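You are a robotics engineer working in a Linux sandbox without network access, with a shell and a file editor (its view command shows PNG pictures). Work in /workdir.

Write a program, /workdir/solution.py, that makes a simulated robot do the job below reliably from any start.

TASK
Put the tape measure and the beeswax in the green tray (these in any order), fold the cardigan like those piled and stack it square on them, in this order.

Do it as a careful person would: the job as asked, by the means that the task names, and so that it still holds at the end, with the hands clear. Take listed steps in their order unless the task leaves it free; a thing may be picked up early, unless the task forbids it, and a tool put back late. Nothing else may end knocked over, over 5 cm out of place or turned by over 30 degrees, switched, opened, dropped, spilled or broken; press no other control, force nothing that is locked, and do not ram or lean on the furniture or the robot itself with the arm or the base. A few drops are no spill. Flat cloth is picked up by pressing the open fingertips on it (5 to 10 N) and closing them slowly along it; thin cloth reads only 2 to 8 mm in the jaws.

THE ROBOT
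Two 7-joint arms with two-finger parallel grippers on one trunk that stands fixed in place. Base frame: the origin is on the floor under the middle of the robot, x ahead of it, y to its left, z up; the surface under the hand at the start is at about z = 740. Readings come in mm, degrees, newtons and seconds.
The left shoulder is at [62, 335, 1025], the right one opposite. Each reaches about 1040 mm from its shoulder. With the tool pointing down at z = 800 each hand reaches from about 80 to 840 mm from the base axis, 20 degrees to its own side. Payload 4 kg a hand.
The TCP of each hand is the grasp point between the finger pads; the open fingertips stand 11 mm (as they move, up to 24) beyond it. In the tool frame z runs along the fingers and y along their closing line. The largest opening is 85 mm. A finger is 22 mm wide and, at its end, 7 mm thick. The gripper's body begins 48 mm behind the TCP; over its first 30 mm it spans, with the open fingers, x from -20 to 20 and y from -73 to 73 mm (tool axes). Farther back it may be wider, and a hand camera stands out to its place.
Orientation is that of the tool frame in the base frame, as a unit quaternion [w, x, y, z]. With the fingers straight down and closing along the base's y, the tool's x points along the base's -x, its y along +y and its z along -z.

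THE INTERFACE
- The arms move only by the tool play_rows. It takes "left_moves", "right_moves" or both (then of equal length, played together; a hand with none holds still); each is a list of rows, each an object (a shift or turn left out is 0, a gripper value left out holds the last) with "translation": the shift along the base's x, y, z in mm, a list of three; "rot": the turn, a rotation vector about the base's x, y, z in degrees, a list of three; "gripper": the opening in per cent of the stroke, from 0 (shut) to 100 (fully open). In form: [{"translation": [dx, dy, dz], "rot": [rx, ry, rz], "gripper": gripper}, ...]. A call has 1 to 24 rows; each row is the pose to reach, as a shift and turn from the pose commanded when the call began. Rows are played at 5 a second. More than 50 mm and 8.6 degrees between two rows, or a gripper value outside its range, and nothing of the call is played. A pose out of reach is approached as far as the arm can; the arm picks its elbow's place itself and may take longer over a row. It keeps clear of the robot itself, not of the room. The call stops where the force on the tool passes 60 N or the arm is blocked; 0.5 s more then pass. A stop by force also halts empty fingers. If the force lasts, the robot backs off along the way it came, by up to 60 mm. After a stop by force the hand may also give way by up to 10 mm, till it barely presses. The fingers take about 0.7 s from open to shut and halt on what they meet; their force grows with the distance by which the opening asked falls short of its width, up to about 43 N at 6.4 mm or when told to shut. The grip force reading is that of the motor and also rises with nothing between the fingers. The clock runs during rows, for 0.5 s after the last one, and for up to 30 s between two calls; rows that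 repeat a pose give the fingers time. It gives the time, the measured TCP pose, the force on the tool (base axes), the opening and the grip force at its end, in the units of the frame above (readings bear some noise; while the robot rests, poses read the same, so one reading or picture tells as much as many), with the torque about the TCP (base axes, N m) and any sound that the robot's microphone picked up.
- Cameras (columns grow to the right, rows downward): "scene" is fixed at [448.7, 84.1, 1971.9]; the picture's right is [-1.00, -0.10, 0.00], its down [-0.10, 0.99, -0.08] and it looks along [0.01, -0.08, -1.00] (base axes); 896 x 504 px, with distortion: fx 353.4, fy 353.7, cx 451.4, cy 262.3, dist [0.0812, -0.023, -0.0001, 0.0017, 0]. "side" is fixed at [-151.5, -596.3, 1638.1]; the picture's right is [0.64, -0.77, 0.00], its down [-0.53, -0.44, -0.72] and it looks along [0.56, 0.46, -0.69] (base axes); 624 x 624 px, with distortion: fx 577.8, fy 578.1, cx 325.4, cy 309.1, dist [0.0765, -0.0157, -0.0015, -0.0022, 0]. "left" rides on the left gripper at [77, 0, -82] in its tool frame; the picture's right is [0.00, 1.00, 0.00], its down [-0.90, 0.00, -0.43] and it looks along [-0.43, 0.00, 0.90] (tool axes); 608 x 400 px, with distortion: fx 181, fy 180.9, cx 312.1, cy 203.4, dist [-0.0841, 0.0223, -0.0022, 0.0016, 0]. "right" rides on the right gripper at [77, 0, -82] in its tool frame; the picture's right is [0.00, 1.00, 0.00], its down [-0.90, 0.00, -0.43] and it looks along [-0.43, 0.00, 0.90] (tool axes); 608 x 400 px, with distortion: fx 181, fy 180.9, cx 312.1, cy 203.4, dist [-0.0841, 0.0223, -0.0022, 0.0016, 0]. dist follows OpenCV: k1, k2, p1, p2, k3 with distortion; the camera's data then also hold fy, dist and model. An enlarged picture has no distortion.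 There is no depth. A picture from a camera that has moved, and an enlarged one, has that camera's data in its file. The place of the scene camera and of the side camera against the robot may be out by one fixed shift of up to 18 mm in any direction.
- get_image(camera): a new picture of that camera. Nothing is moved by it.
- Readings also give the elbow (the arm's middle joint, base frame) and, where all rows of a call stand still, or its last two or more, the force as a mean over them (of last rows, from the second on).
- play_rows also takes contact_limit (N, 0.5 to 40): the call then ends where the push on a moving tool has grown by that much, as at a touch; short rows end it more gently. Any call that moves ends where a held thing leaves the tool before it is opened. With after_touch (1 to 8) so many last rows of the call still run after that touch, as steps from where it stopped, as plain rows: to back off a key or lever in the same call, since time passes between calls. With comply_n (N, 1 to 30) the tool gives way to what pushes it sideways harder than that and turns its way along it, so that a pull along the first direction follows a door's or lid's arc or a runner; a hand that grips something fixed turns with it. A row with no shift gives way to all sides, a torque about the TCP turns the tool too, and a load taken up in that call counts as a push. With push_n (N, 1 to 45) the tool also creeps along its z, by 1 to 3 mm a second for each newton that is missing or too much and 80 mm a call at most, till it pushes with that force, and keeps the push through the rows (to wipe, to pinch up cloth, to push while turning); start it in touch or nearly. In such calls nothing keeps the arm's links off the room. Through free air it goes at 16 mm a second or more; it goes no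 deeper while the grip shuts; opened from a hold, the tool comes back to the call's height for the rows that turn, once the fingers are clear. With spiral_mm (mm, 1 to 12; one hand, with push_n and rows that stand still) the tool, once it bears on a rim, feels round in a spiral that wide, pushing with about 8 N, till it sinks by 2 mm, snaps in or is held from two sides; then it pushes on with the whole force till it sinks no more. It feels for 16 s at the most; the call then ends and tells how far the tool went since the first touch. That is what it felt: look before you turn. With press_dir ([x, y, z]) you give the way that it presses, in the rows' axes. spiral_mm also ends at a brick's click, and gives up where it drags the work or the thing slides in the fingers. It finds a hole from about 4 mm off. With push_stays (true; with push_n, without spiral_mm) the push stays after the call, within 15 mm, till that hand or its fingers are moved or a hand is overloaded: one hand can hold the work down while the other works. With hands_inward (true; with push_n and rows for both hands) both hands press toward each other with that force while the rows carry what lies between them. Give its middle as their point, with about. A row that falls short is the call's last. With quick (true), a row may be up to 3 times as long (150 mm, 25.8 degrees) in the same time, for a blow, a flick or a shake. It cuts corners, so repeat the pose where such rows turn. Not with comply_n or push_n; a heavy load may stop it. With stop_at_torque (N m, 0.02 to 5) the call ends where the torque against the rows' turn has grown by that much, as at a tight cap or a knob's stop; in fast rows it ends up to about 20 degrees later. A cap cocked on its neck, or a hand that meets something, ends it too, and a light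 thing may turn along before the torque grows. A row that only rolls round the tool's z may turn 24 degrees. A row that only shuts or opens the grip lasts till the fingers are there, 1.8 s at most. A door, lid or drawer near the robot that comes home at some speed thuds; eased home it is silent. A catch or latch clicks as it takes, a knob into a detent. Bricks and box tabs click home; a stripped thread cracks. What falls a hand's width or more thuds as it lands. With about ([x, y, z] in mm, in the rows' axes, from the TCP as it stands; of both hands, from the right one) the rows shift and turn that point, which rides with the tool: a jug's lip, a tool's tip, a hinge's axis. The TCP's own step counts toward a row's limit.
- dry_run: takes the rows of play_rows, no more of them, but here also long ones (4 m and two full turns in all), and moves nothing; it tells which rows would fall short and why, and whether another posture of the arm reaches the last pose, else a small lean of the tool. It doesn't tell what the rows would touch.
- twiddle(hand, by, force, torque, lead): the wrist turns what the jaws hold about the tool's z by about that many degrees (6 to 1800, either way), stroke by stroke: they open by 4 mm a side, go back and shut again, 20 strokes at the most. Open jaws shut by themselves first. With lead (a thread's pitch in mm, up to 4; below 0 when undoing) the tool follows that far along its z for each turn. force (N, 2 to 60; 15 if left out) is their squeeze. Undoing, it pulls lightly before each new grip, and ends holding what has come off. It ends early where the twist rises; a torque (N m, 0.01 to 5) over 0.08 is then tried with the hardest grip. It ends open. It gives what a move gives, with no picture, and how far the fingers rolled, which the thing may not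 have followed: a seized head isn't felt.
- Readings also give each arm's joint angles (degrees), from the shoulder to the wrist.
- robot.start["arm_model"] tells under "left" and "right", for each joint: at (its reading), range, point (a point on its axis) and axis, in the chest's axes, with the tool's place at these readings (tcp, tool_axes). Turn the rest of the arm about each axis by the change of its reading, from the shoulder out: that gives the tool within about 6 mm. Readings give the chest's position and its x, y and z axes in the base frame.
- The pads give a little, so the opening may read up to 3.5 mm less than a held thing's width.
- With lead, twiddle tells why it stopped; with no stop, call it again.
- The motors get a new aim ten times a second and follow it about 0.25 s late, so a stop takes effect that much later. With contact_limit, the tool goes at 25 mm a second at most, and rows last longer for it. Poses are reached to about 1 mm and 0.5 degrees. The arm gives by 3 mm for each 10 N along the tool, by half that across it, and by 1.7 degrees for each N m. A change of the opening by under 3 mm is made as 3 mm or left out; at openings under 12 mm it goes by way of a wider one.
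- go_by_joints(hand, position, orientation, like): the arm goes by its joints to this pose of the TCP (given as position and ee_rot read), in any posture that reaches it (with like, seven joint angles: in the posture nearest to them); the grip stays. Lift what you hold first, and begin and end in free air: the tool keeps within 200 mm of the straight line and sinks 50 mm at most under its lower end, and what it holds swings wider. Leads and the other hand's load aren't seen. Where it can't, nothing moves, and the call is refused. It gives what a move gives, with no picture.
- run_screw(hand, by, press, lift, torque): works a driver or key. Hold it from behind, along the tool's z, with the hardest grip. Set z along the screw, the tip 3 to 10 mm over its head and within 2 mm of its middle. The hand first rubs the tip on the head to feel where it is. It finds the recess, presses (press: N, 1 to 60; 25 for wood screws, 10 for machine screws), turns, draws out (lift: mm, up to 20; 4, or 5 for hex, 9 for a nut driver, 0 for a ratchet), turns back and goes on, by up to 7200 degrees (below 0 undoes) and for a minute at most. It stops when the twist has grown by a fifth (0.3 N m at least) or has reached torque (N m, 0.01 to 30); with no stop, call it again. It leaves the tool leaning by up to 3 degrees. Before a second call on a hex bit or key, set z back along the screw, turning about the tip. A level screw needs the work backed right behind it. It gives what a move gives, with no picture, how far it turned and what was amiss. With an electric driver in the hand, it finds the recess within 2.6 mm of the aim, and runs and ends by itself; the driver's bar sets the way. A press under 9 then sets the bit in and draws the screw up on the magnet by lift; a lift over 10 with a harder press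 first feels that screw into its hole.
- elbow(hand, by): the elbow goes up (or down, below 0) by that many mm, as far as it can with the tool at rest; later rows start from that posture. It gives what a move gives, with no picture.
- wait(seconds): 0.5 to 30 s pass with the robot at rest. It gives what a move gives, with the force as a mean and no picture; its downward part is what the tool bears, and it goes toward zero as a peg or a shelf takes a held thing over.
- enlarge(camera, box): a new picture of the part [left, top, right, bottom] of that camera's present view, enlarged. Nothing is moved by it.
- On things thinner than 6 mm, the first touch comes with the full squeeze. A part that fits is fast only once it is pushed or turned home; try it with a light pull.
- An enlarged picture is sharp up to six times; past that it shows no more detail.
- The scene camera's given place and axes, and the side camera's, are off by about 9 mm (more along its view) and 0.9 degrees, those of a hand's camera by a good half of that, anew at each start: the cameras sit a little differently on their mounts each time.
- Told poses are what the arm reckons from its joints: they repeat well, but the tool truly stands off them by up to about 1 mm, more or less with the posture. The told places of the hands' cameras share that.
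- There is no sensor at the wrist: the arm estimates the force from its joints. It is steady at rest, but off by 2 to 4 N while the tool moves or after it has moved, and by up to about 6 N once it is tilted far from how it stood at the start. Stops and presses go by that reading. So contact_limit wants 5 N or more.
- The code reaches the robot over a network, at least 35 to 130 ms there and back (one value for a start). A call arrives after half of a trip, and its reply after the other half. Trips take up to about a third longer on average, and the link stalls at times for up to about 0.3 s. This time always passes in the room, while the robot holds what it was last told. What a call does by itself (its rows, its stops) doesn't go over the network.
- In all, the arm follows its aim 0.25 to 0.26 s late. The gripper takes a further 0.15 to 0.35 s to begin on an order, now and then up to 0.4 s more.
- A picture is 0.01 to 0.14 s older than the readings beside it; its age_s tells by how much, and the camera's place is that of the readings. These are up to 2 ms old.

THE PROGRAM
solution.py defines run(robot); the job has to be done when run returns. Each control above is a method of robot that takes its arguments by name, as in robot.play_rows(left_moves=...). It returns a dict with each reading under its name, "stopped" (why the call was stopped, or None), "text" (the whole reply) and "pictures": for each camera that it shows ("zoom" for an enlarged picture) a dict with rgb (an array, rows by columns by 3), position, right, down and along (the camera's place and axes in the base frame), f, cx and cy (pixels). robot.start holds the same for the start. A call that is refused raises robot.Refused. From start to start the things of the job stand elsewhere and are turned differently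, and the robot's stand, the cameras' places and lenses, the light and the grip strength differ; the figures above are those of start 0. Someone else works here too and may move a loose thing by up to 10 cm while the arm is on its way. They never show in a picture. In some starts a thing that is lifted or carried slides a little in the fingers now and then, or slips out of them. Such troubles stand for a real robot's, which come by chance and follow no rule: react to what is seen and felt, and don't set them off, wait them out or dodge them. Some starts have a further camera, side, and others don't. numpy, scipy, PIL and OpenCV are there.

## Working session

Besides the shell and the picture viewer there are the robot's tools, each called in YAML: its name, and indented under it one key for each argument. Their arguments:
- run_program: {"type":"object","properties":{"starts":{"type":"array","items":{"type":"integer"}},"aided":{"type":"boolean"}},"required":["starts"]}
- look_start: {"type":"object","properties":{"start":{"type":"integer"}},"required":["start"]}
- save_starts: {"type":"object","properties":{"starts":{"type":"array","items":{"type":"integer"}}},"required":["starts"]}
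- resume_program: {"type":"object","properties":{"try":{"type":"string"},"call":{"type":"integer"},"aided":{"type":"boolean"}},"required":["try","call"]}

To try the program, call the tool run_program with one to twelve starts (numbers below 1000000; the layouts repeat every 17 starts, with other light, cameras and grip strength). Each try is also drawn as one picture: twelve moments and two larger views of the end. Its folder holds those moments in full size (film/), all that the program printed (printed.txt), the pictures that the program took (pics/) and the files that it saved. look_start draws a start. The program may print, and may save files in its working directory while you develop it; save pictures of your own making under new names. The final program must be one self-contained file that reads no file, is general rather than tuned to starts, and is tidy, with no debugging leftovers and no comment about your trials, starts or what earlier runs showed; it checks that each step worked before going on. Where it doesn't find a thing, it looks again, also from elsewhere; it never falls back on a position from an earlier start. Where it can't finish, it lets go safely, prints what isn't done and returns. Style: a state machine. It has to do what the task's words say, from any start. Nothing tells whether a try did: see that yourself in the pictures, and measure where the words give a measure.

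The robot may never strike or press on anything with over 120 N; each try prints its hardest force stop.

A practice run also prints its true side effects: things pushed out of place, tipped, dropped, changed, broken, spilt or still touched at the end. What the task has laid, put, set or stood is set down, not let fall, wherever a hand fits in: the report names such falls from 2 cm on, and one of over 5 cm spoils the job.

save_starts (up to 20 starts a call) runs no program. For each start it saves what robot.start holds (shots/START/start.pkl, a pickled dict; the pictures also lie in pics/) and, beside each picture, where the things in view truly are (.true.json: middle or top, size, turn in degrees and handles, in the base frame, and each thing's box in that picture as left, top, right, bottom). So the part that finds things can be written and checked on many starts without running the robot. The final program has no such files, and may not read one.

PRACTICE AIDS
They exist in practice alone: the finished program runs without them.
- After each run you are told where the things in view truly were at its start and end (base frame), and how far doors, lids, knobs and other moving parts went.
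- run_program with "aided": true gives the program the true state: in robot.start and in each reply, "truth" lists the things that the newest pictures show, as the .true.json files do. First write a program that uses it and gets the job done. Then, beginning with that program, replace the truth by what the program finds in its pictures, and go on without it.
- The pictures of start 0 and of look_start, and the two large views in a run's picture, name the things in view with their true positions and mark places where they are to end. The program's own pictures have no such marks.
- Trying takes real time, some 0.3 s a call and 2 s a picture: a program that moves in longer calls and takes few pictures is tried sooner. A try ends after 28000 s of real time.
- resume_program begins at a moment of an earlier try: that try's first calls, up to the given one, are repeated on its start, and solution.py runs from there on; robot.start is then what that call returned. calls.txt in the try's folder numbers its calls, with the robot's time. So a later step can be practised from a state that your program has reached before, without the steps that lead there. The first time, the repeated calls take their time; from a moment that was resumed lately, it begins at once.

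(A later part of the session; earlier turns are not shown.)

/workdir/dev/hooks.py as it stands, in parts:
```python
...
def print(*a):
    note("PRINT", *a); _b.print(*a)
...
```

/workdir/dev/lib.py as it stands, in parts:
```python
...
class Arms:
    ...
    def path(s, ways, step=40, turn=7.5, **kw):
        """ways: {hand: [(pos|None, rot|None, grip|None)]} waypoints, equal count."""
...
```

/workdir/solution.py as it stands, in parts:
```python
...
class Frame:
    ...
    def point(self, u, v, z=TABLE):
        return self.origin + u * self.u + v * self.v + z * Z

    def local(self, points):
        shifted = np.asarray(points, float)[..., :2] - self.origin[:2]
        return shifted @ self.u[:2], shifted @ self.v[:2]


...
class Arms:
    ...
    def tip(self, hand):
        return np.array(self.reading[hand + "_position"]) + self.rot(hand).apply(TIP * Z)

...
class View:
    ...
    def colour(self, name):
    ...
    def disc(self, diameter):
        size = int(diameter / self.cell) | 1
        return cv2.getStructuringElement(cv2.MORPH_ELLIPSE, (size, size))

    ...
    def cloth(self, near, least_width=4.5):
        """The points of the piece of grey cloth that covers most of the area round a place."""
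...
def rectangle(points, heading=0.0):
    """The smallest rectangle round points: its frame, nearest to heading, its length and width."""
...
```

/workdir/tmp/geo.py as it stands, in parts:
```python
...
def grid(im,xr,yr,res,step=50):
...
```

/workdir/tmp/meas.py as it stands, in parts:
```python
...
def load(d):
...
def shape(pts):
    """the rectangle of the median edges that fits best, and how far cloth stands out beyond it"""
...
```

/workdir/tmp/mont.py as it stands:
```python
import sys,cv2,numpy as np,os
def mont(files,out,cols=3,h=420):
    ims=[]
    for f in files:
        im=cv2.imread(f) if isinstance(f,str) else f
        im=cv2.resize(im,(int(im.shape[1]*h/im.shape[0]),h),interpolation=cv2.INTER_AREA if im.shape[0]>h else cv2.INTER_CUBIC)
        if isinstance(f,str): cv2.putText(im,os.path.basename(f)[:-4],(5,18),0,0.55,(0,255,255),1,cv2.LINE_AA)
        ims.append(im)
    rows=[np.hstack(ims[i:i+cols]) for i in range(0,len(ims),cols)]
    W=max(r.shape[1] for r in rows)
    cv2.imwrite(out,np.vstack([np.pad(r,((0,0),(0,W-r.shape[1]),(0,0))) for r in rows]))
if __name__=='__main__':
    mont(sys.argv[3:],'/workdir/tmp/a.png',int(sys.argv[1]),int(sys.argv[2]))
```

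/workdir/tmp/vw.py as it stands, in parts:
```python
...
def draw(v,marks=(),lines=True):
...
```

View /workdir/tmp/a.png

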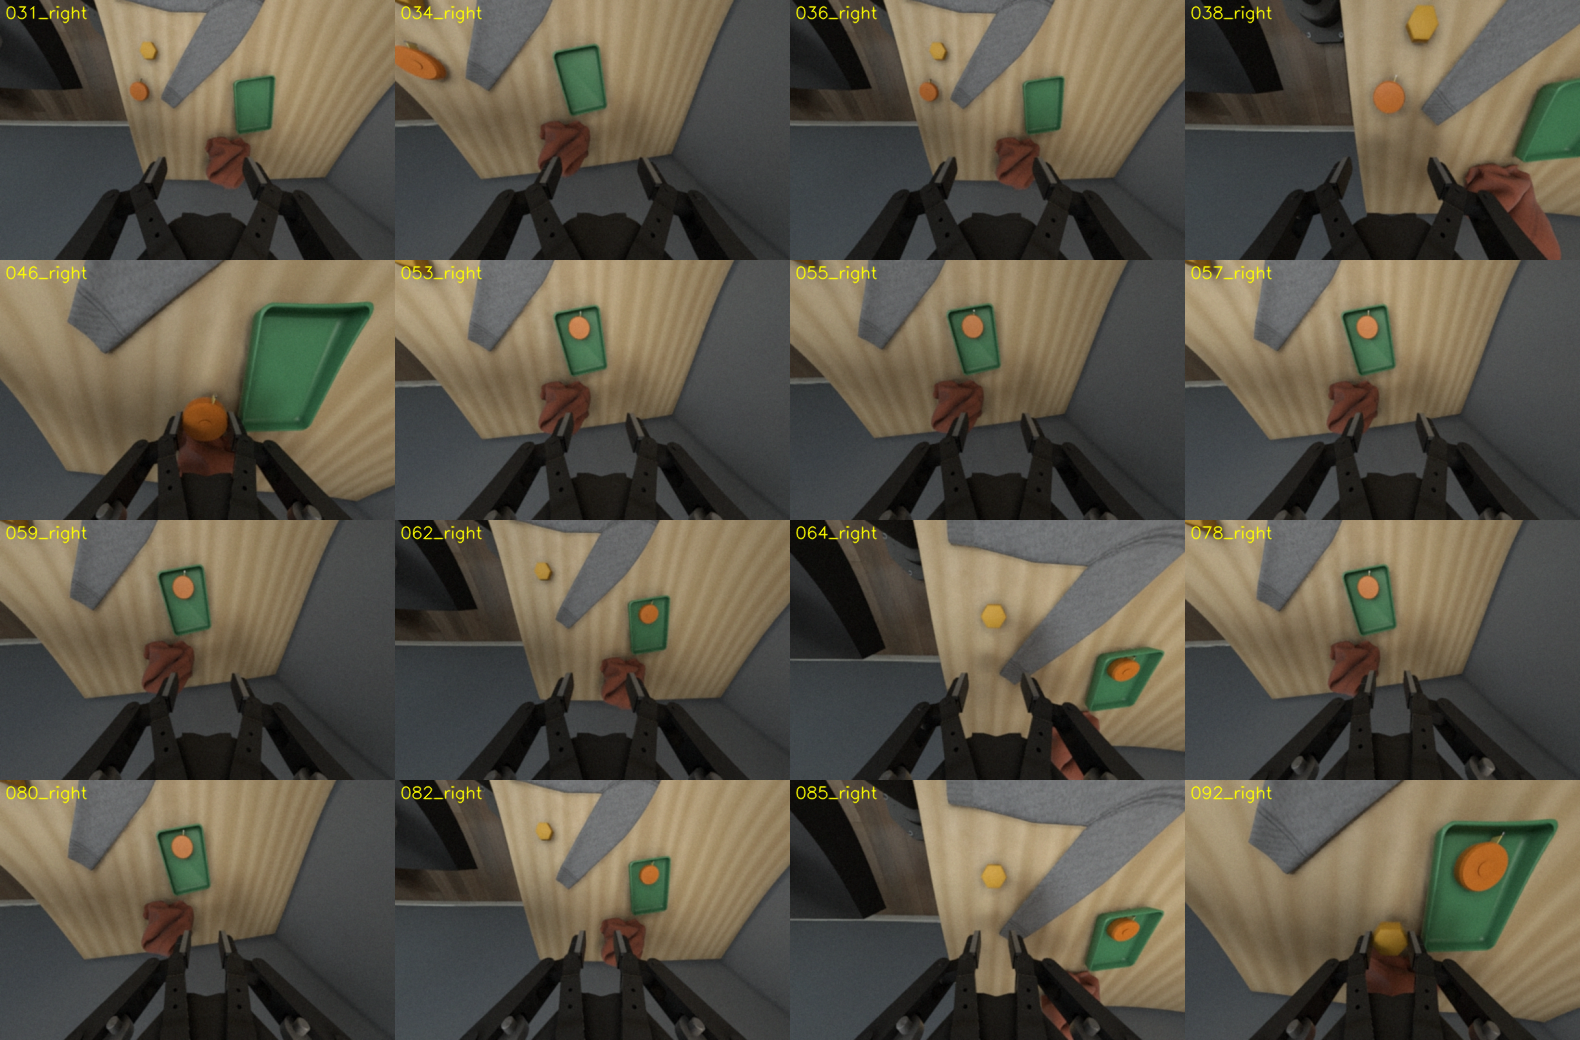

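```bash
cd /workdir && cmp solution.py runs/053_start136/solution.py && echo "same file as run"; grep -nE "open\(|truth|pickle|imwrite|note\(|aided" solution.py; grep -n "print(" solution.py; awk 'length>104' solution.py | wc -l; head -3 runs/053_start147/printed.txt; sed -n 20,62p runs/053_start147/calls.txt | tr '\n' ';' | cut -c1-1200
python3 - <<'E'
import sys,glob,cv2,numpy as np; sys.path.insert(0,'tmp')
from mont import mont
fs=sorted(glob.glob('runs/053_start147/pics/*_right.png'))[6:22]
mont(fs,'tmp/a.png',4,260)
E
```

```text
same file as run
656:                print(f"{state.__name__}: {trouble}")
660:            print(f"Not done: the {thing.name} is not in the tray.")
662:            print("Not done: the cardigan is not folded.")
664:            print("Not done: the cardigan is not stacked square on the pile.")
683:                print(f"let_go: {trouble}")
0
put_away: the arm was stopped: stopped in row 1 (right hand): the held thing left the tool; the commanded pose is now the measured one
20 32.1 s play_rows;21 32.2 s get_image;22 32.4 s get_image;23 34.5 s play_rows;24 34.6 s get_image;25 36.8 s play_rows;26 36.9 s get_image;27 38.5 s play_rows;28 38.6 s get_image;29 40.1 s play_rows;30 40.1 s get_image;31 42.7 s play_rows;32 42.8 s get_image;33 44.3 s play_rows;34 46.5 s play_rows;35 48.4 s play_rows;36 49.2 s play_rows;37 52.1 s play_rows;38 52.2 s get_image;39 54.0 s play_rows;40 55.9 s play_rows;41 56.9 s play_rows;42 57.9 s play_rows;43 59.5 s play_rows;44 59.5 s get_image;45 60.4 s play_rows;46 60.5 s get_image;47 61.5 s play_rows;48 61.5 s get_image;49 62.4 s play_rows;50 62.5 s get_image;51 64.7 s play_rows;52 64.8 s get_image;53 66.4 s play_rows;54 66.5 s get_image;55 67.6 s play_rows;56 69.7 s play_rows;57 71.6 s play_rows;58 72.4 s play_rows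;59 73.1 s play_rows;60 74.5 s play_rows;61 75.8 s play_rows;62 78.0 s go_by_joints;
```

View /workdir/tmp/a.png

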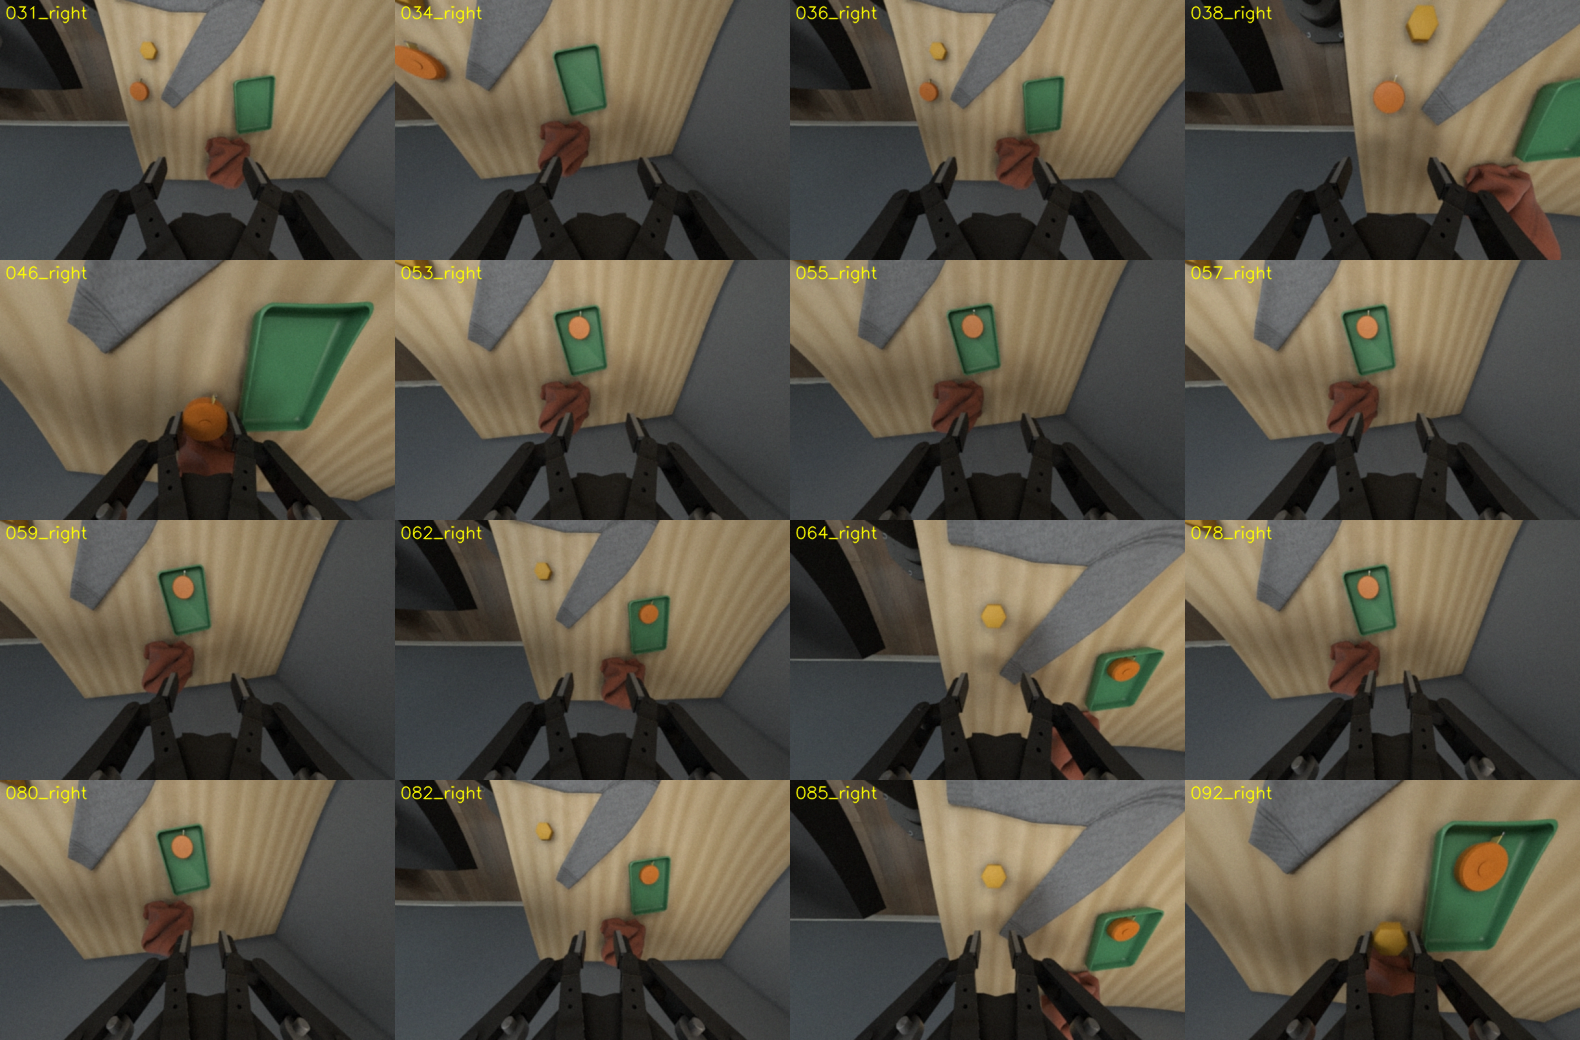

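run_program:
  starts: [140,141,144,145,148,153,155,159,163,169]
  aided: false

```text
start 140: the program ran to its end; ended at 268 s after 178 calls; force stops 0; side effects: none; picture: runs/054_start140/film.png
truly, at the start (base frame, mm): tape measure middle [373.0, -330.0, 751.0], turned 28.0 degrees; green tray top [674.0, -358.0, 745.0], turned 12.0 degrees; beeswax middle [370.0, -221.0, 750.0], turned 85.0 degrees; grey cardigan middle [524.0, 10.0, 742.0], its own corners (two of the hem, then the upper outer ends) [[428.0, 365.0, 746.0], [418.0, -341.0, 746.0], [663.0, -156.0, 741.0], [668.0, 173.0, 741.0]], the middle of its top edge [707.0, 8.0, 742.0], 100% lying open; folded cardigan middle [690.0, 334.0, 778.0], turned -89.0 degrees; folded cardigan middle [696.0, 342.0, 753.0], turned -91.0 degrees; green tray middle [674.0, -358.0, 752.0], turned 12.0 degrees
truly, at the end (base frame, mm): tape measure middle [665.0, -322.0, 756.0], turned 10.0 degrees; green tray top [674.0, -358.0, 745.0], turned 12.0 degrees; beeswax middle [683.0, -394.0, 755.0], turned 97.0 degrees; grey cardigan middle [681.0, 326.0, 810.0], its own corners (two of the hem, then the upper outer ends) [[712.0, 336.0, 814.0], [718.0, 301.0, 814.0], [738.0, 307.0, 808.0], [750.0, 354.0, 810.0]], the middle of its top edge [758.0, 323.0, 797.0], 19% lying open; folded cardigan middle [690.0, 334.0, 778.0], turned -89.0 degrees; folded cardigan middle [696.0, 342.0, 753.0], turned -91.0 degrees; green tray middle [674.0, -358.0, 752.0], turned 12.0 degrees; orange shorts middle [625.0, -544.0, 782.0], its own corners (two of the hem, then the upper outer ends) [[577.0, -517.0, 741.0], [612.0, -601.0, 741.0], [663.0, -569.0, 744.0], [662.0, -519.0, 741.0]],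 the middle of its top edge [699.0, -525.0, 742.0], 19% lying open; small neck band middle [850.0, 298.0, 742.0], its own corners [[815.0, 218.0, 741.0], [881.0, 218.0, 741.0], [884.0, 219.0, 742.0], [818.0, 218.0, 743.0]], 56% lying open

start 141: the program ran to its end; ended at 267 s after 169 calls; force stops 0; side effects: none; picture: runs/054_start141/film.png
truly, at the start (base frame, mm): tape measure middle [419.0, -336.0, 751.0], turned 21.0 degrees; green tray top [728.0, -329.0, 745.0], turned 1.0 degrees; beeswax middle [409.0, -220.0, 750.0], turned 109.0 degrees; grey cardigan middle [574.0, 10.0, 742.0], its own corners (two of the hem, then the upper outer ends) [[439.0, 351.0, 746.0], [508.0, -352.0, 746.0], [731.0, -140.0, 741.0], [699.0, 187.0, 741.0]], the middle of its top edge [756.0, 27.0, 742.0], 100% lying open; folded cardigan middle [740.0, 329.0, 778.0], turned -86.0 degrees; folded cardigan middle [743.0, 338.0, 753.0], turned -88.0 degrees; green tray middle [728.0, -329.0, 752.0], turned 1.0 degrees; orange shorts middle [675.0, -544.0, 782.0], its own corners (two of the hem, then the upper outer ends) [[627.0, -517.0, 741.0], [662.0, -601.0, 741.0], [713.0, -569.0, 744.0], [712.0, -519.0, 741.0]], the middle of its top edge [749.0, -525.0, 742.0], 19% lying open
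truly, at the end (base frame, mm): tape measure middle [726.0, -292.0, 756.0], turned 22.0 degrees; green tray top [728.0, -329.0, 745.0], turned 1.0 degrees; beeswax middle [727.0, -364.0, 755.0], turned 112.0 degrees; grey cardigan middle [736.0, 327.0, 808.0], its own corners (two of the hem, then the upper outer ends) [[774.0, 340.0, 810.0], [782.0, 329.0, 807.0], [791.0, 310.0, 796.0], [770.0, 360.0, 798.0]], the middle of its top edge [821.0, 339.0, 807.0], 20% lying open; folded cardigan middle [740.0, 329.0, 778.0], turned -86.0 degrees; folded cardigan middle [743.0, 338.0, 753.0], turned -88.0 degrees; green tray middle [728.0, -329.0, 752.0], turned 1.0 degrees; orange shorts middle [675.0, -544.0, 782.0], its own corners (two of the hem, then the upper outer ends) [[627.0, -517.0, 741.0], [662.0, -601.0, 741.0], [713.0, -569.0, 744.0], [712.0, -519.0, 741.0]], the middle of its top edge [749.0, -525.0, 742.0], 19% lying open; small neck band middle [900.0, 298.0, 742.0], its own corners [[865.0, 218.0, 741.0], [931.0, 218.0, 741.0], [934.0, 219.0, 742.0], [868.0, 218.0, 743.0]], 56% lying open

start 144: the program ran to its end; ended at 265 s after 180 calls; force stops 0; side effects: none; picture: runs/054_start144/film.png
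truly, at the start (base frame, mm): tape measure middle [439.0, -356.0, 751.0], turned 49.0 degrees; green tray top [715.0, -420.0, 745.0], turned 7.0 degrees; beeswax middle [425.0, -278.0, 750.0], turned 72.0 degrees; grey cardigan middle [574.0, -40.0, 742.0], its own corners (two of the hem, then the upper outer ends) [[440.0, 302.0, 746.0], [507.0, -401.0, 746.0], [730.0, -191.0, 741.0], [699.0, 136.0, 741.0]], the middle of its top edge [756.0, -23.0, 742.0], 100% lying open; folded cardigan middle [740.0, 284.0, 778.0], turned -89.0 degrees; folded cardigan middle [746.0, 292.0, 753.0], turned -91.0 degrees; green tray middle [715.0, -420.0, 752.0], turned 7.0 degrees
truly, at the end (base frame, mm): tape measure middle [708.0, -382.0, 756.0], turned 55.0 degrees; green tray top [715.0, -420.0, 745.0], turned 7.0 degrees; beeswax middle [719.0, -454.0, 755.0], turned 78.0 degrees; grey cardigan middle [735.0, 285.0, 808.0], its own corners (two of the hem, then the upper outer ends) [[743.0, 289.0, 803.0], [788.0, 262.0, 810.0], [803.0, 245.0, 806.0], [786.0, 317.0, 805.0]], the middle of its top edge [812.0, 268.0, 802.0], 21% lying open; folded cardigan middle [740.0, 284.0, 778.0], turned -89.0 degrees; orange shorts middle [675.0, -594.0, 782.0], its own corners (two of the hem, then the upper outer ends) [[627.0, -567.0, 741.0], [662.0, -651.0, 741.0], [713.0, -619.0, 744.0], [712.0, -569.0, 741.0]], the middle of its top edge [749.0, -575.0, 742.0], 19% lying open; folded cardigan middle [746.0, 292.0, 753.0], turned -91.0 degrees; green tray middle [715.0, -420.0, 752.0], turned 7.0 degrees; small neck band middle [900.0, 248.0, 742.0], its own corners [[865.0, 168.0, 741.0], [931.0, 168.0, 741.0], [934.0, 169.0, 742.0], [868.0, 168.0, 743.0]], 56% lying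 open

start 145: the program ran to its end; ended at 270 s after 172 calls; force stops 0; side effects: none; picture: runs/054_start145/film.png
truly, at the start (base frame, mm): tape measure middle [318.0, -263.0, 751.0], turned -141.0 degrees; green tray top [617.0, -298.0, 745.0], turned -15.0 degrees; beeswax middle [348.0, -162.0, 750.0], turned 73.0 degrees; grey cardigan middle [474.0, 60.0, 742.0], its own corners (two of the hem, then the upper outer ends) [[372.0, 413.0, 746.0], [373.0, -293.0, 746.0], [616.0, -104.0, 741.0], [615.0, 224.0, 741.0]], the middle of its top edge [657.0, 60.0, 742.0], 100% lying open; folded cardigan middle [645.0, 391.0, 778.0], turned -87.0 degrees; folded cardigan middle [650.0, 399.0, 753.0], turned -90.0 degrees; small neck band middle [800.0, 347.0, 742.0], its own corners [[765.0, 268.0, 741.0], [831.0, 267.0, 741.0], [834.0, 268.0, 742.0], [768.0, 268.0, 743.0]], 56% lying open; green tray middle [617.0, -298.0, 752.0], turned -15.0 degrees
truly, at the end (base frame, mm): tape measure middle [625.0, -262.0, 756.0], turned -156.0 degrees; green tray top [617.0, -298.0, 745.0], turned -15.0 degrees; beeswax middle [608.0, -331.0, 755.0], turned 57.0 degrees; grey cardigan middle [634.0, 392.0, 808.0], its own corners (two of the hem, then the upper outer ends) [[657.0, 396.0, 804.0], [673.0, 377.0, 815.0], [701.0, 372.0, 803.0], [682.0, 418.0, 801.0]], the middle of its top edge [711.0, 390.0, 802.0], 21% lying open; folded cardigan middle [645.0, 391.0, 778.0], turned -87.0 degrees; folded cardigan middle [650.0, 399.0, 753.0], turned -90.0 degrees; green tray middle [617.0, -298.0, 752.0], turned -15.0 degrees; orange shorts middle [575.0, -495.0, 782.0], its own corners (two of the hem, then the upper outer ends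) [[527.0, -467.0, 741.0], [561.0, -551.0, 741.0], [613.0, -519.0, 744.0], [612.0, -470.0, 741.0]], the middle of its top edge [649.0, -475.0, 742.0], 19% lying open; small neck band middle [800.0, 347.0, 742.0], its own corners [[765.0, 268.0, 741.0], [831.0, 267.0, 741.0], [834.0, 268.0, 742.0], [768.0, 268.0, 743.0]], 56% lying open

start 148: the program ran to its end; ended at 256 s after 162 calls; force stops 0; side effects: none; picture: runs/054_start148/film.png
truly, at the start (base frame, mm): tape measure middle [386.0, -411.0, 751.0], turned 7.0 degrees; green tray top [724.0, -449.0, 745.0], turned 2.0 degrees; beeswax middle [432.0, -307.0, 750.0], turned 85.0 degrees; grey cardigan middle [574.0, -90.0, 742.0], its own corners (two of the hem, then the upper outer ends) [[458.0, 258.0, 746.0], [488.0, -447.0, 746.0], [722.0, -248.0, 741.0], [708.0, 80.0, 741.0]], the middle of its top edge [757.0, -82.0, 742.0], 100% lying open; green tray middle [724.0, -449.0, 752.0], turned 2.0 degrees; orange shorts middle [675.0, -645.0, 782.0], its own corners (two of the hem, then the upper outer ends) [[627.0, -617.0, 741.0], [661.0, -701.0, 741.0], [713.0, -669.0, 744.0], [712.0, -620.0, 741.0]], the middle of its top edge [749.0, -625.0, 742.0], 19% lying open; folded cardigan middle [743.0, 240.0, 778.0], turned -87.0 degrees
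truly, at the end (base frame, mm): tape measure middle [723.0, -410.0, 756.0], turned 10.0 degrees; green tray top [724.0, -449.0, 745.0], turned 2.0 degrees; beeswax middle [727.0, -484.0, 755.0], turned 87.0 degrees; grey cardigan middle [739.0, 242.0, 809.0], its own corners (two of the hem, then the upper outer ends) [[777.0, 261.0, 800.0], [792.0, 230.0, 814.0], [807.0, 215.0, 808.0], [787.0, 284.0, 803.0]], the middle of its top edge [814.0, 231.0, 805.0], 22% lying open; folded cardigan middle [743.0, 240.0, 778.0], turned -87.0 degrees; folded cardigan middle [747.0, 248.0, 753.0], turned -90.0 degrees; green tray middle [724.0, -449.0, 752.0], turned 2.0 degrees; orange shorts middle [675.0, -645.0, 782.0], its own corners (two of the hem, then the upper outer ends) [[627.0, -617.0, 741.0], [661.0, -701.0, 741.0], [713.0, -669.0, 744.0], [712.0, -620.0, 741.0]], the middle of its top edge [749.0, -625.0, 742.0], 19% lying open; small neck band middle [900.0, 197.0, 742.0], its own corners [[865.0, 118.0, 741.0], [931.0, 117.0, 741.0], [934.0, 118.0, 742.0], [868.0, 118.0, 743.0]], 56% lying open

start 153: the program ran to its end; ended at 270 s after 177 calls; force stops 0; side effects: none; picture: runs/054_start153/film.png
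truly, at the start (base frame, mm): tape measure middle [284.0, -422.0, 751.0], turned 179.0 degrees; green tray top [611.0, -452.0, 745.0], turned 8.0 degrees; beeswax middle [345.0, -347.0, 750.0], turned 96.0 degrees; grey cardigan middle [474.0, -90.0, 742.0], its own corners (two of the hem, then the upper outer ends) [[357.0, 258.0, 746.0], [389.0, -447.0, 746.0], [623.0, -248.0, 741.0], [608.0, 80.0, 741.0]], the middle of its top edge [657.0, -82.0, 742.0], 100% lying open; folded cardigan middle [640.0, 234.0, 778.0], turned -89.0 degrees; green tray middle [611.0, -452.0, 752.0], turned 8.0 degrees; folded cardigan middle [646.0, 242.0, 753.0], turned -91.0 degrees
truly, at the end (base frame, mm): tape measure middle [605.0, -417.0, 756.0], turned -173.0 degrees; green tray top [611.0, -452.0, 745.0], turned 8.0 degrees; beeswax middle [615.0, -486.0, 755.0], turned 106.0 degrees; grey cardigan middle [632.0, 228.0, 808.0], its own corners (two of the hem, then the upper outer ends) [[672.0, 256.0, 804.0], [668.0, 210.0, 808.0], [704.0, 198.0, 802.0], [695.0, 270.0, 800.0]], the middle of its top edge [700.0, 235.0, 802.0], 21% lying open; folded cardigan middle [640.0, 234.0, 778.0], turned -89.0 degrees; folded cardigan middle [646.0, 242.0, 753.0], turned -91.0 degrees; green tray middle [611.0, -452.0, 752.0], turned 8.0 degrees; orange shorts middle [575.0, -644.0, 782.0], its own corners (two of the hem, then the upper outer ends) [[527.0, -617.0, 741.0], [562.0, -701.0, 741.0], [613.0, -669.0, 744.0], [612.0, -619.0, 741.0]], the middle of its top edge [649.0, -625.0, 742.0], 19% lying open; small neck band middle [800.0, 198.0, 742.0], its own corners [[765.0, 118.0, 741.0], [831.0, 118.0, 741.0], [834.0, 119.0, 742.0], [768.0, 118.0, 743.0]], 56%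 lying open

start 155: the program ran to its end; ended at 257 s after 170 calls; force stops 0; side effects: none; picture: runs/054_start155/film.png
truly, at the start (base frame, mm): tape measure middle [485.0, -254.0, 751.0], turned -30.0 degrees; green tray top [758.0, -299.0, 745.0], turned 3.0 degrees; beeswax middle [473.0, -162.0, 750.0], turned 96.0 degrees; grey cardigan middle [624.0, 60.0, 742.0], its own corners (two of the hem, then the upper outer ends) [[499.0, 405.0, 746.0], [547.0, -299.0, 746.0], [776.0, -95.0, 741.0], [754.0, 233.0, 741.0]], the middle of its top edge [807.0, 72.0, 742.0], 100% lying open
truly, at the end (base frame, mm): tape measure middle [754.0, -263.0, 756.0], turned -27.0 degrees; green tray top [758.0, -299.0, 745.0], turned 3.0 degrees; beeswax middle [759.0, -334.0, 755.0], turned 99.0 degrees; grey cardigan middle [779.0, 386.0, 808.0], its own corners (two of the hem, then the upper outer ends) [[803.0, 412.0, 806.0], [832.0, 376.0, 805.0], [836.0, 365.0, 803.0], [846.0, 419.0, 809.0]], the middle of its top edge [853.0, 380.0, 815.0], 21% lying open; folded cardigan middle [790.0, 384.0, 778.0], turned -89.0 degrees; folded cardigan middle [795.0, 392.0, 753.0], turned -91.0 degrees; green tray middle [758.0, -299.0, 752.0], turned 3.0 degrees; orange shorts middle [725.0, -494.0, 782.0], its own corners (two of the hem, then the upper outer ends) [[677.0, -467.0, 741.0], [712.0, -551.0, 741.0], [763.0, -519.0, 744.0], [762.0, -469.0, 741.0]], the middle of its top edge [799.0, -475.0, 742.0], 19% lying open; small neck band middle [950.0, 348.0, 742.0], its own corners [[915.0, 268.0, 741.0], [981.0, 268.0, 741.0], [984.0, 269.0, 742.0], [918.0, 268.0, 743.0]], 56% lying open

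start 159: the program ran to its end; ended at 280 s after 185 calls; force stops 0; side effects: none; picture: runs/054_start159/film.png
truly, at the start (base frame, mm): tape measure middle [460.0, -409.0, 751.0], turned 83.0 degrees; green tray top [765.0, -447.0, 745.0], turned -1.0 degrees; beeswax middle [479.0, -309.0, 750.0], turned 96.0 degrees; grey cardigan middle [624.0, -90.0, 742.0], its own corners (two of the hem, then the upper outer ends) [[493.0, 253.0, 746.0], [554.0, -451.0, 746.0], [779.0, -242.0, 741.0], [751.0, 86.0, 741.0]], the middle of its top edge [807.0, -74.0, 742.0], 100% lying open
truly, at the end (base frame, mm): tape measure middle [764.0, -413.0, 756.0], turned 81.0 degrees; green tray top [765.0, -447.0, 745.0], turned -1.0 degrees; beeswax middle [764.0, -482.0, 755.0], turned 94.0 degrees; grey cardigan middle [779.0, 233.0, 808.0], its own corners (two of the hem, then the upper outer ends) [[809.0, 249.0, 808.0], [799.0, 229.0, 820.0], [845.0, 212.0, 817.0], [834.0, 251.0, 804.0]], the middle of its top edge [857.0, 214.0, 801.0], 20% lying open; folded cardigan middle [790.0, 234.0, 778.0], turned -89.0 degrees; folded cardigan middle [796.0, 242.0, 753.0], turned -91.0 degrees; green tray middle [765.0, -447.0, 752.0], turned -1.0 degrees; orange shorts middle [725.0, -644.0, 782.0], its own corners (two of the hem, then the upper outer ends) [[677.0, -617.0, 741.0], [712.0, -701.0, 741.0], [763.0, -669.0, 744.0], [762.0, -619.0, 741.0]], the middle of its top edge [799.0, -625.0, 742.0], 19% lying open; small neck band middle [950.0, 198.0, 742.0], its own corners [[915.0, 118.0, 741.0], [981.0, 118.0, 741.0], [984.0, 119.0, 742.0], [918.0, 118.0, 743.0]], 56% lying open

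start 163: the program ran to its end; ended at 290 s after 186 calls; force stops 0; side effects: none; picture: runs/054_start163/film.png
truly, at the start (base frame, mm): tape measure middle [316.0, -454.0, 751.0], turned -130.0 degrees; green tray top [632.0, -516.0, 745.0], turned 9.0 degrees; beeswax middle [313.0, -378.0, 750.0], turned 88.0 degrees; grey cardigan middle [474.0, -140.0, 742.0], its own corners (two of the hem, then the upper outer ends) [[389.0, 217.0, 746.0], [357.0, -488.0, 746.0], [608.0, -310.0, 741.0], [623.0, 18.0, 741.0]], the middle of its top edge [657.0, -148.0, 742.0], 100% lying open; folded cardigan middle [640.0, 184.0, 778.0], turned -89.0 degrees; folded cardigan middle [646.0, 192.0, 753.0], turned -91.0 degrees; green tray middle [632.0, -516.0, 752.0], turned 9.0 degrees
truly, at the end (base frame, mm): tape measure middle [624.0, -479.0, 756.0], turned -137.0 degrees; green tray top [632.0, -516.0, 745.0], turned 9.0 degrees; beeswax middle [637.0, -551.0, 755.0], turned 96.0 degrees; grey cardigan middle [632.0, 185.0, 807.0], its own corners (two of the hem, then the upper outer ends) [[637.0, 215.0, 803.0], [675.0, 154.0, 813.0], [692.0, 150.0, 809.0], [703.0, 231.0, 800.0]], the middle of its top edge [709.0, 166.0, 798.0], 22% lying open; folded cardigan middle [640.0, 184.0, 778.0], turned -89.0 degrees; folded cardigan middle [646.0, 192.0, 753.0], turned -91.0 degrees; orange shorts middle [575.0, -694.0, 782.0], its own corners (two of the hem, then the upper outer ends) [[527.0, -667.0, 741.0], [562.0, -751.0, 741.0], [613.0, -719.0, 744.0], [612.0, -669.0, 741.0]], the middle of its top edge [649.0, -675.0, 742.0], 19% lying open; green tray middle [632.0, -516.0, 752.0], turned 9.0 degrees; small neck band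 middle [800.0, 148.0, 742.0], its own corners [[765.0, 68.0, 741.0], [831.0, 68.0, 741.0], [834.0, 69.0, 742.0], [768.0, 68.0, 743.0]], 56% lying open

start 169: the program ran to its end; ended at 340 s after 208 calls; force stops 0; side effects: none; picture: runs/054_start169/film.png
truly, at the start (base frame, mm): tape measure middle [406.0, -394.0, 751.0], turned -60.0 degrees; green tray top [738.0, -408.0, 745.0], turned -1.0 degrees; beeswax middle [444.0, -271.0, 750.0], turned 108.0 degrees; grey cardigan middle [588.0, -39.0, 743.0], its own corners (two of the hem, then the upper outer ends) [[711.0, -375.0, 750.0], [653.0, 320.0, 745.0], [431.0, 110.0, 741.0], [464.0, -217.0, 741.0]], the middle of its top edge [406.0, -58.0, 742.0], 100% lying open; green tray middle [738.0, -408.0, 752.0], turned -1.0 degrees; folded cardigan middle [740.0, 284.0, 778.0], turned -89.0 degrees
truly, at the end (base frame, mm): tape measure middle [739.0, -372.0, 756.0], turned -62.0 degrees; green tray top [738.0, -408.0, 745.0], turned -1.0 degrees; beeswax middle [737.0, -444.0, 755.0], turned 107.0 degrees; grey cardigan middle [727.0, 294.0, 808.0], its own corners (two of the hem, then the upper outer ends) [[718.0, 304.0, 816.0], [730.0, 277.0, 810.0], [782.0, 252.0, 802.0], [767.0, 304.0, 809.0]], the middle of its top edge [796.0, 278.0, 802.0], 22% lying open; folded cardigan middle [740.0, 284.0, 778.0], turned -89.0 degrees; folded cardigan middle [746.0, 292.0, 753.0], turned -91.0 degrees; green tray middle [738.0, -408.0, 752.0], turned -1.0 degrees; orange shorts middle [675.0, -594.0, 782.0], its own corners (two of the hem, then the upper outer ends) [[627.0, -567.0, 741.0], [662.0, -651.0, 741.0], [713.0, -619.0, 744.0], [712.0, -569.0, 741.0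]], the middle of its top edge [749.0, -575.0, 742.0], 19% lying open; small neck band middle [900.0, 248.0, 742.0], its own corners [[865.0, 168.0, 741.0], [931.0, 168.0, 741.0], [934.0, 169.0, 742.0], [868.0, 168.0, 743.0]], 56% lying open
```

```bash
cd /workdir; python3 tmp/ears.py 054 | grep -e '->'; python3 tmp/meas.py 054; python3 tmp/fin.py 054 >/dev/null
```

```text
054 140 l max 104@-44 hem  85 mid  79 -> max  82@-32 hem  61 mid  76
054 140 r max  99@-30 hem  84 mid  87 -> max  85@-136 hem  75 mid  85
054 141 l max 109@-36 hem  89 mid  77 -> max  82@-72 hem  73 mid  79
054 144 r max 109@-33 hem  24 mid  90 -> max  90@-90 hem  55 mid  87
054 145 l max 119@-36 hem  83 mid  82 -> max  84@-105 hem  75 mid  83
054 145 r max  97@-27 hem  97 mid  90 -> max  86@-128 hem  72 mid  86
054 153 l max 107@-22 hem 107 mid  96 -> max  90@-153 hem  66 mid  90
054 153 r max  98@-28 hem  95 mid  86 -> max  83@-139 hem  71 mid  82
054 155 l max 118@-38 hem  97 mid  84 -> max  89@-69 hem  78 mid  86
054 159 l max 108@-26 hem  75 mid  83 -> max  99@-45 hem  65 mid  78 -> max  79@-156 hem  53 mid  77
054 159 r max 102@-26 hem  68 mid  87 -> max  84@-131 hem  71 mid  84
054 163 l max  98@-18 hem  98 mid  91 -> max  89@-129 hem  83 mid  89
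054 163 r max 110@-21 hem  68 mid  96 -> max  88@-130 hem  73 mid  88
054 169 l max 110@-20 hem 107 mid  92 -> max  90@-120 hem  70 mid  88
054 169 r max 108@-67 hem  42 mid  94 -> max  89@-141 hem  62 mid  89
140 pile 172x167 | box 168x180 turn 0 fill 0.91 | core 162x165 out 8 | edges u -84 84 v -96 84 [[-44, 1], [25, -2]]
141 pile 174x168 | box 190x181 turn 0 fill 0.85 | core 187x168 out 15 | edges u -82 108 v -98 83 [[-43, 4], [28, 4]]
144 pile 172x166 | box 165x186 turn 0 fill 0.92 | core 158x176 out 6 | edges u -82 84 v -90 96 [[-29, -5], [35, -10]]
145 pile 174x167 | box 178x175 turn 1 fill 0.91 | core 167x168 out 8 | edges u -89 91 v -89 86 [[-46, 0], [23, -1]]
148 pile 174x169 | box 177x194 turn -2 fill 0.91 | core 167x190 out 11 | edges u -84 96 v -98 98 [[-40, 2], [27, 0]]
153 pile 174x168 | box 173x186 turn 1 fill 0.93 | core 166x180 out 7 | edges u -86 88 v -96 90 [[-36, -9], [29, -8]]
155 pile 172x166 | box 167x188 turn -1 fill 0.92 | core 160x177 out 6 | edges u -84 84 v -90 98 [[-42, 8]]
159 pile 171x168 | box 176x172 turn -3 fill 0.92 | core 168x165 out 8 | edges u -84 91 v -89 85 [[-38, -8], [35, -16]]
163 pile 171x165 | box 170x192 turn -2 fill 0.94 | core 165x182 out 8 | edges u -84 88 v -95 97 [[-33, 1], [34, -7]]
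169 pile 172x166 | box 179x191 turn -8 fill 0.88 | core 166x180 out 14 | edges u -86 100 v -86 112 [[-32, 15], [34, -1]]
```

View /workdir/tmp/a.png

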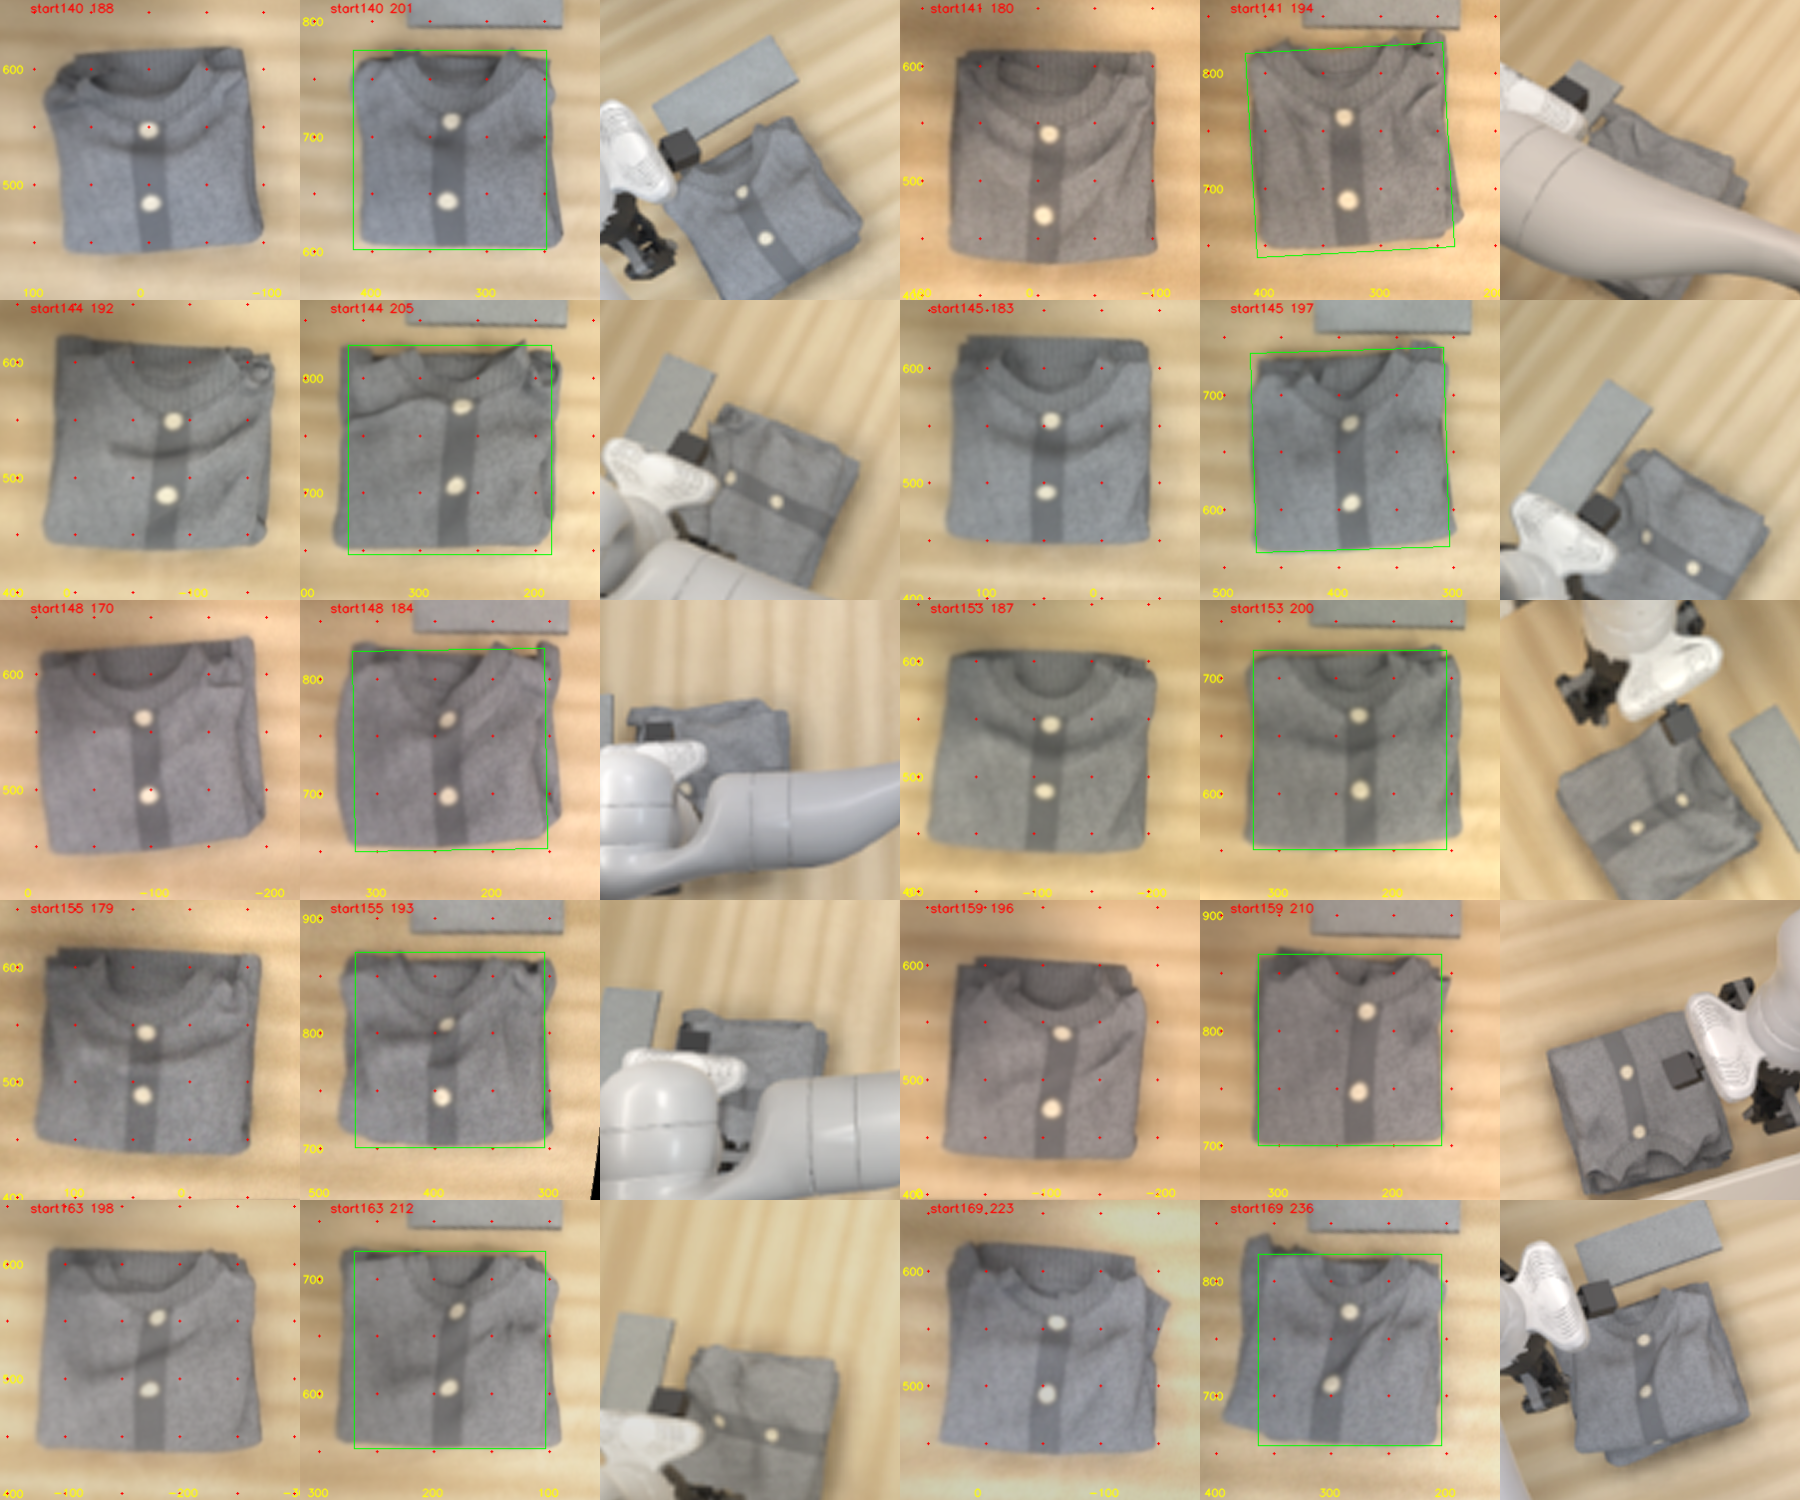

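```bash
cd /workdir && cat > tmp/last.py <<'E'
exec(open('/workdir/tmp/meas.py').read().split("if __name__=='__main__':\n  ims")[0])
ims=[]
for s in (141,144,169):
    fs,P,V,last=load(f'/workdir/runs/054_start{s}'); c=tip(P[last])-[0,57,0]
    f,l,w=rectangle(V(last-4,781,c,200).cloth(c,40)); ve=V(last,803,f.origin,200)
    m=cv2.morphologyEx(ndimage.binary_fill_holes(ve.colour('grey')).astype(np.uint8),cv2.MORPH_OPEN,ve.disc(12))
    U,W=f.local(ve.grid); cut=95 if s==141 else 108
    lab,n=ndimage.label(m.astype(bool)&(U<cut)); pts=ve.grid[lab==lab[lab.shape[0]//2,lab.shape[1]//2]]
    u,v=f.local(pts); g,L,Wd=rectangle(pts)
    print(s,'box %.0fx%.0f turn %.0f'%(L,Wd,g.heading-f.heading),'core/out',np.round(shape(pts)),'beyond the seen pile edges: near %.0f far %.0f right %.0f left %.0f'%(-u.min()-l/2,u.max()-l/2,-v.min()-w/2,v.max()-w/2))
    H=520; vv=V(last,803,f.origin,135,270/H); im=draw(vv,lines=False); o=f.origin
    box=np.array([f.point(a*l/2,b*w/2)[:2] for a,b in((1,1),(1,-1),(-1,-1),(-1,1))])
    cv2.polylines(im,[np.round((o[:2]+135-box)[:,::-1]*H/270).astype(np.int32)],True,(0,255,0),1); ims.append(im)
mont(ims,'/workdir/tmp/a.png',3,520)
E
python3 tmp/last.py; cmp solution.py runs/054_start169/solution.py && echo "same file as run"; cat runs/054_*/printed.txt | wc -c
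```

```text
141 box 177x173 turn 2 core/out [  4. 168. 167.   8.] beyond the seen pile edges: near -5 far 8 right 8 left -1
144 box 165x186 turn 0 core/out [  0. 158. 176.   6.] beyond the seen pile edges: near -5 far -3 right 7 left 12
169 box 179x191 turn -8 core/out [ -3. 166. 180.  14.] beyond the seen pile edges: near -0 far 14 right 3 left 29
same file as run
0
```

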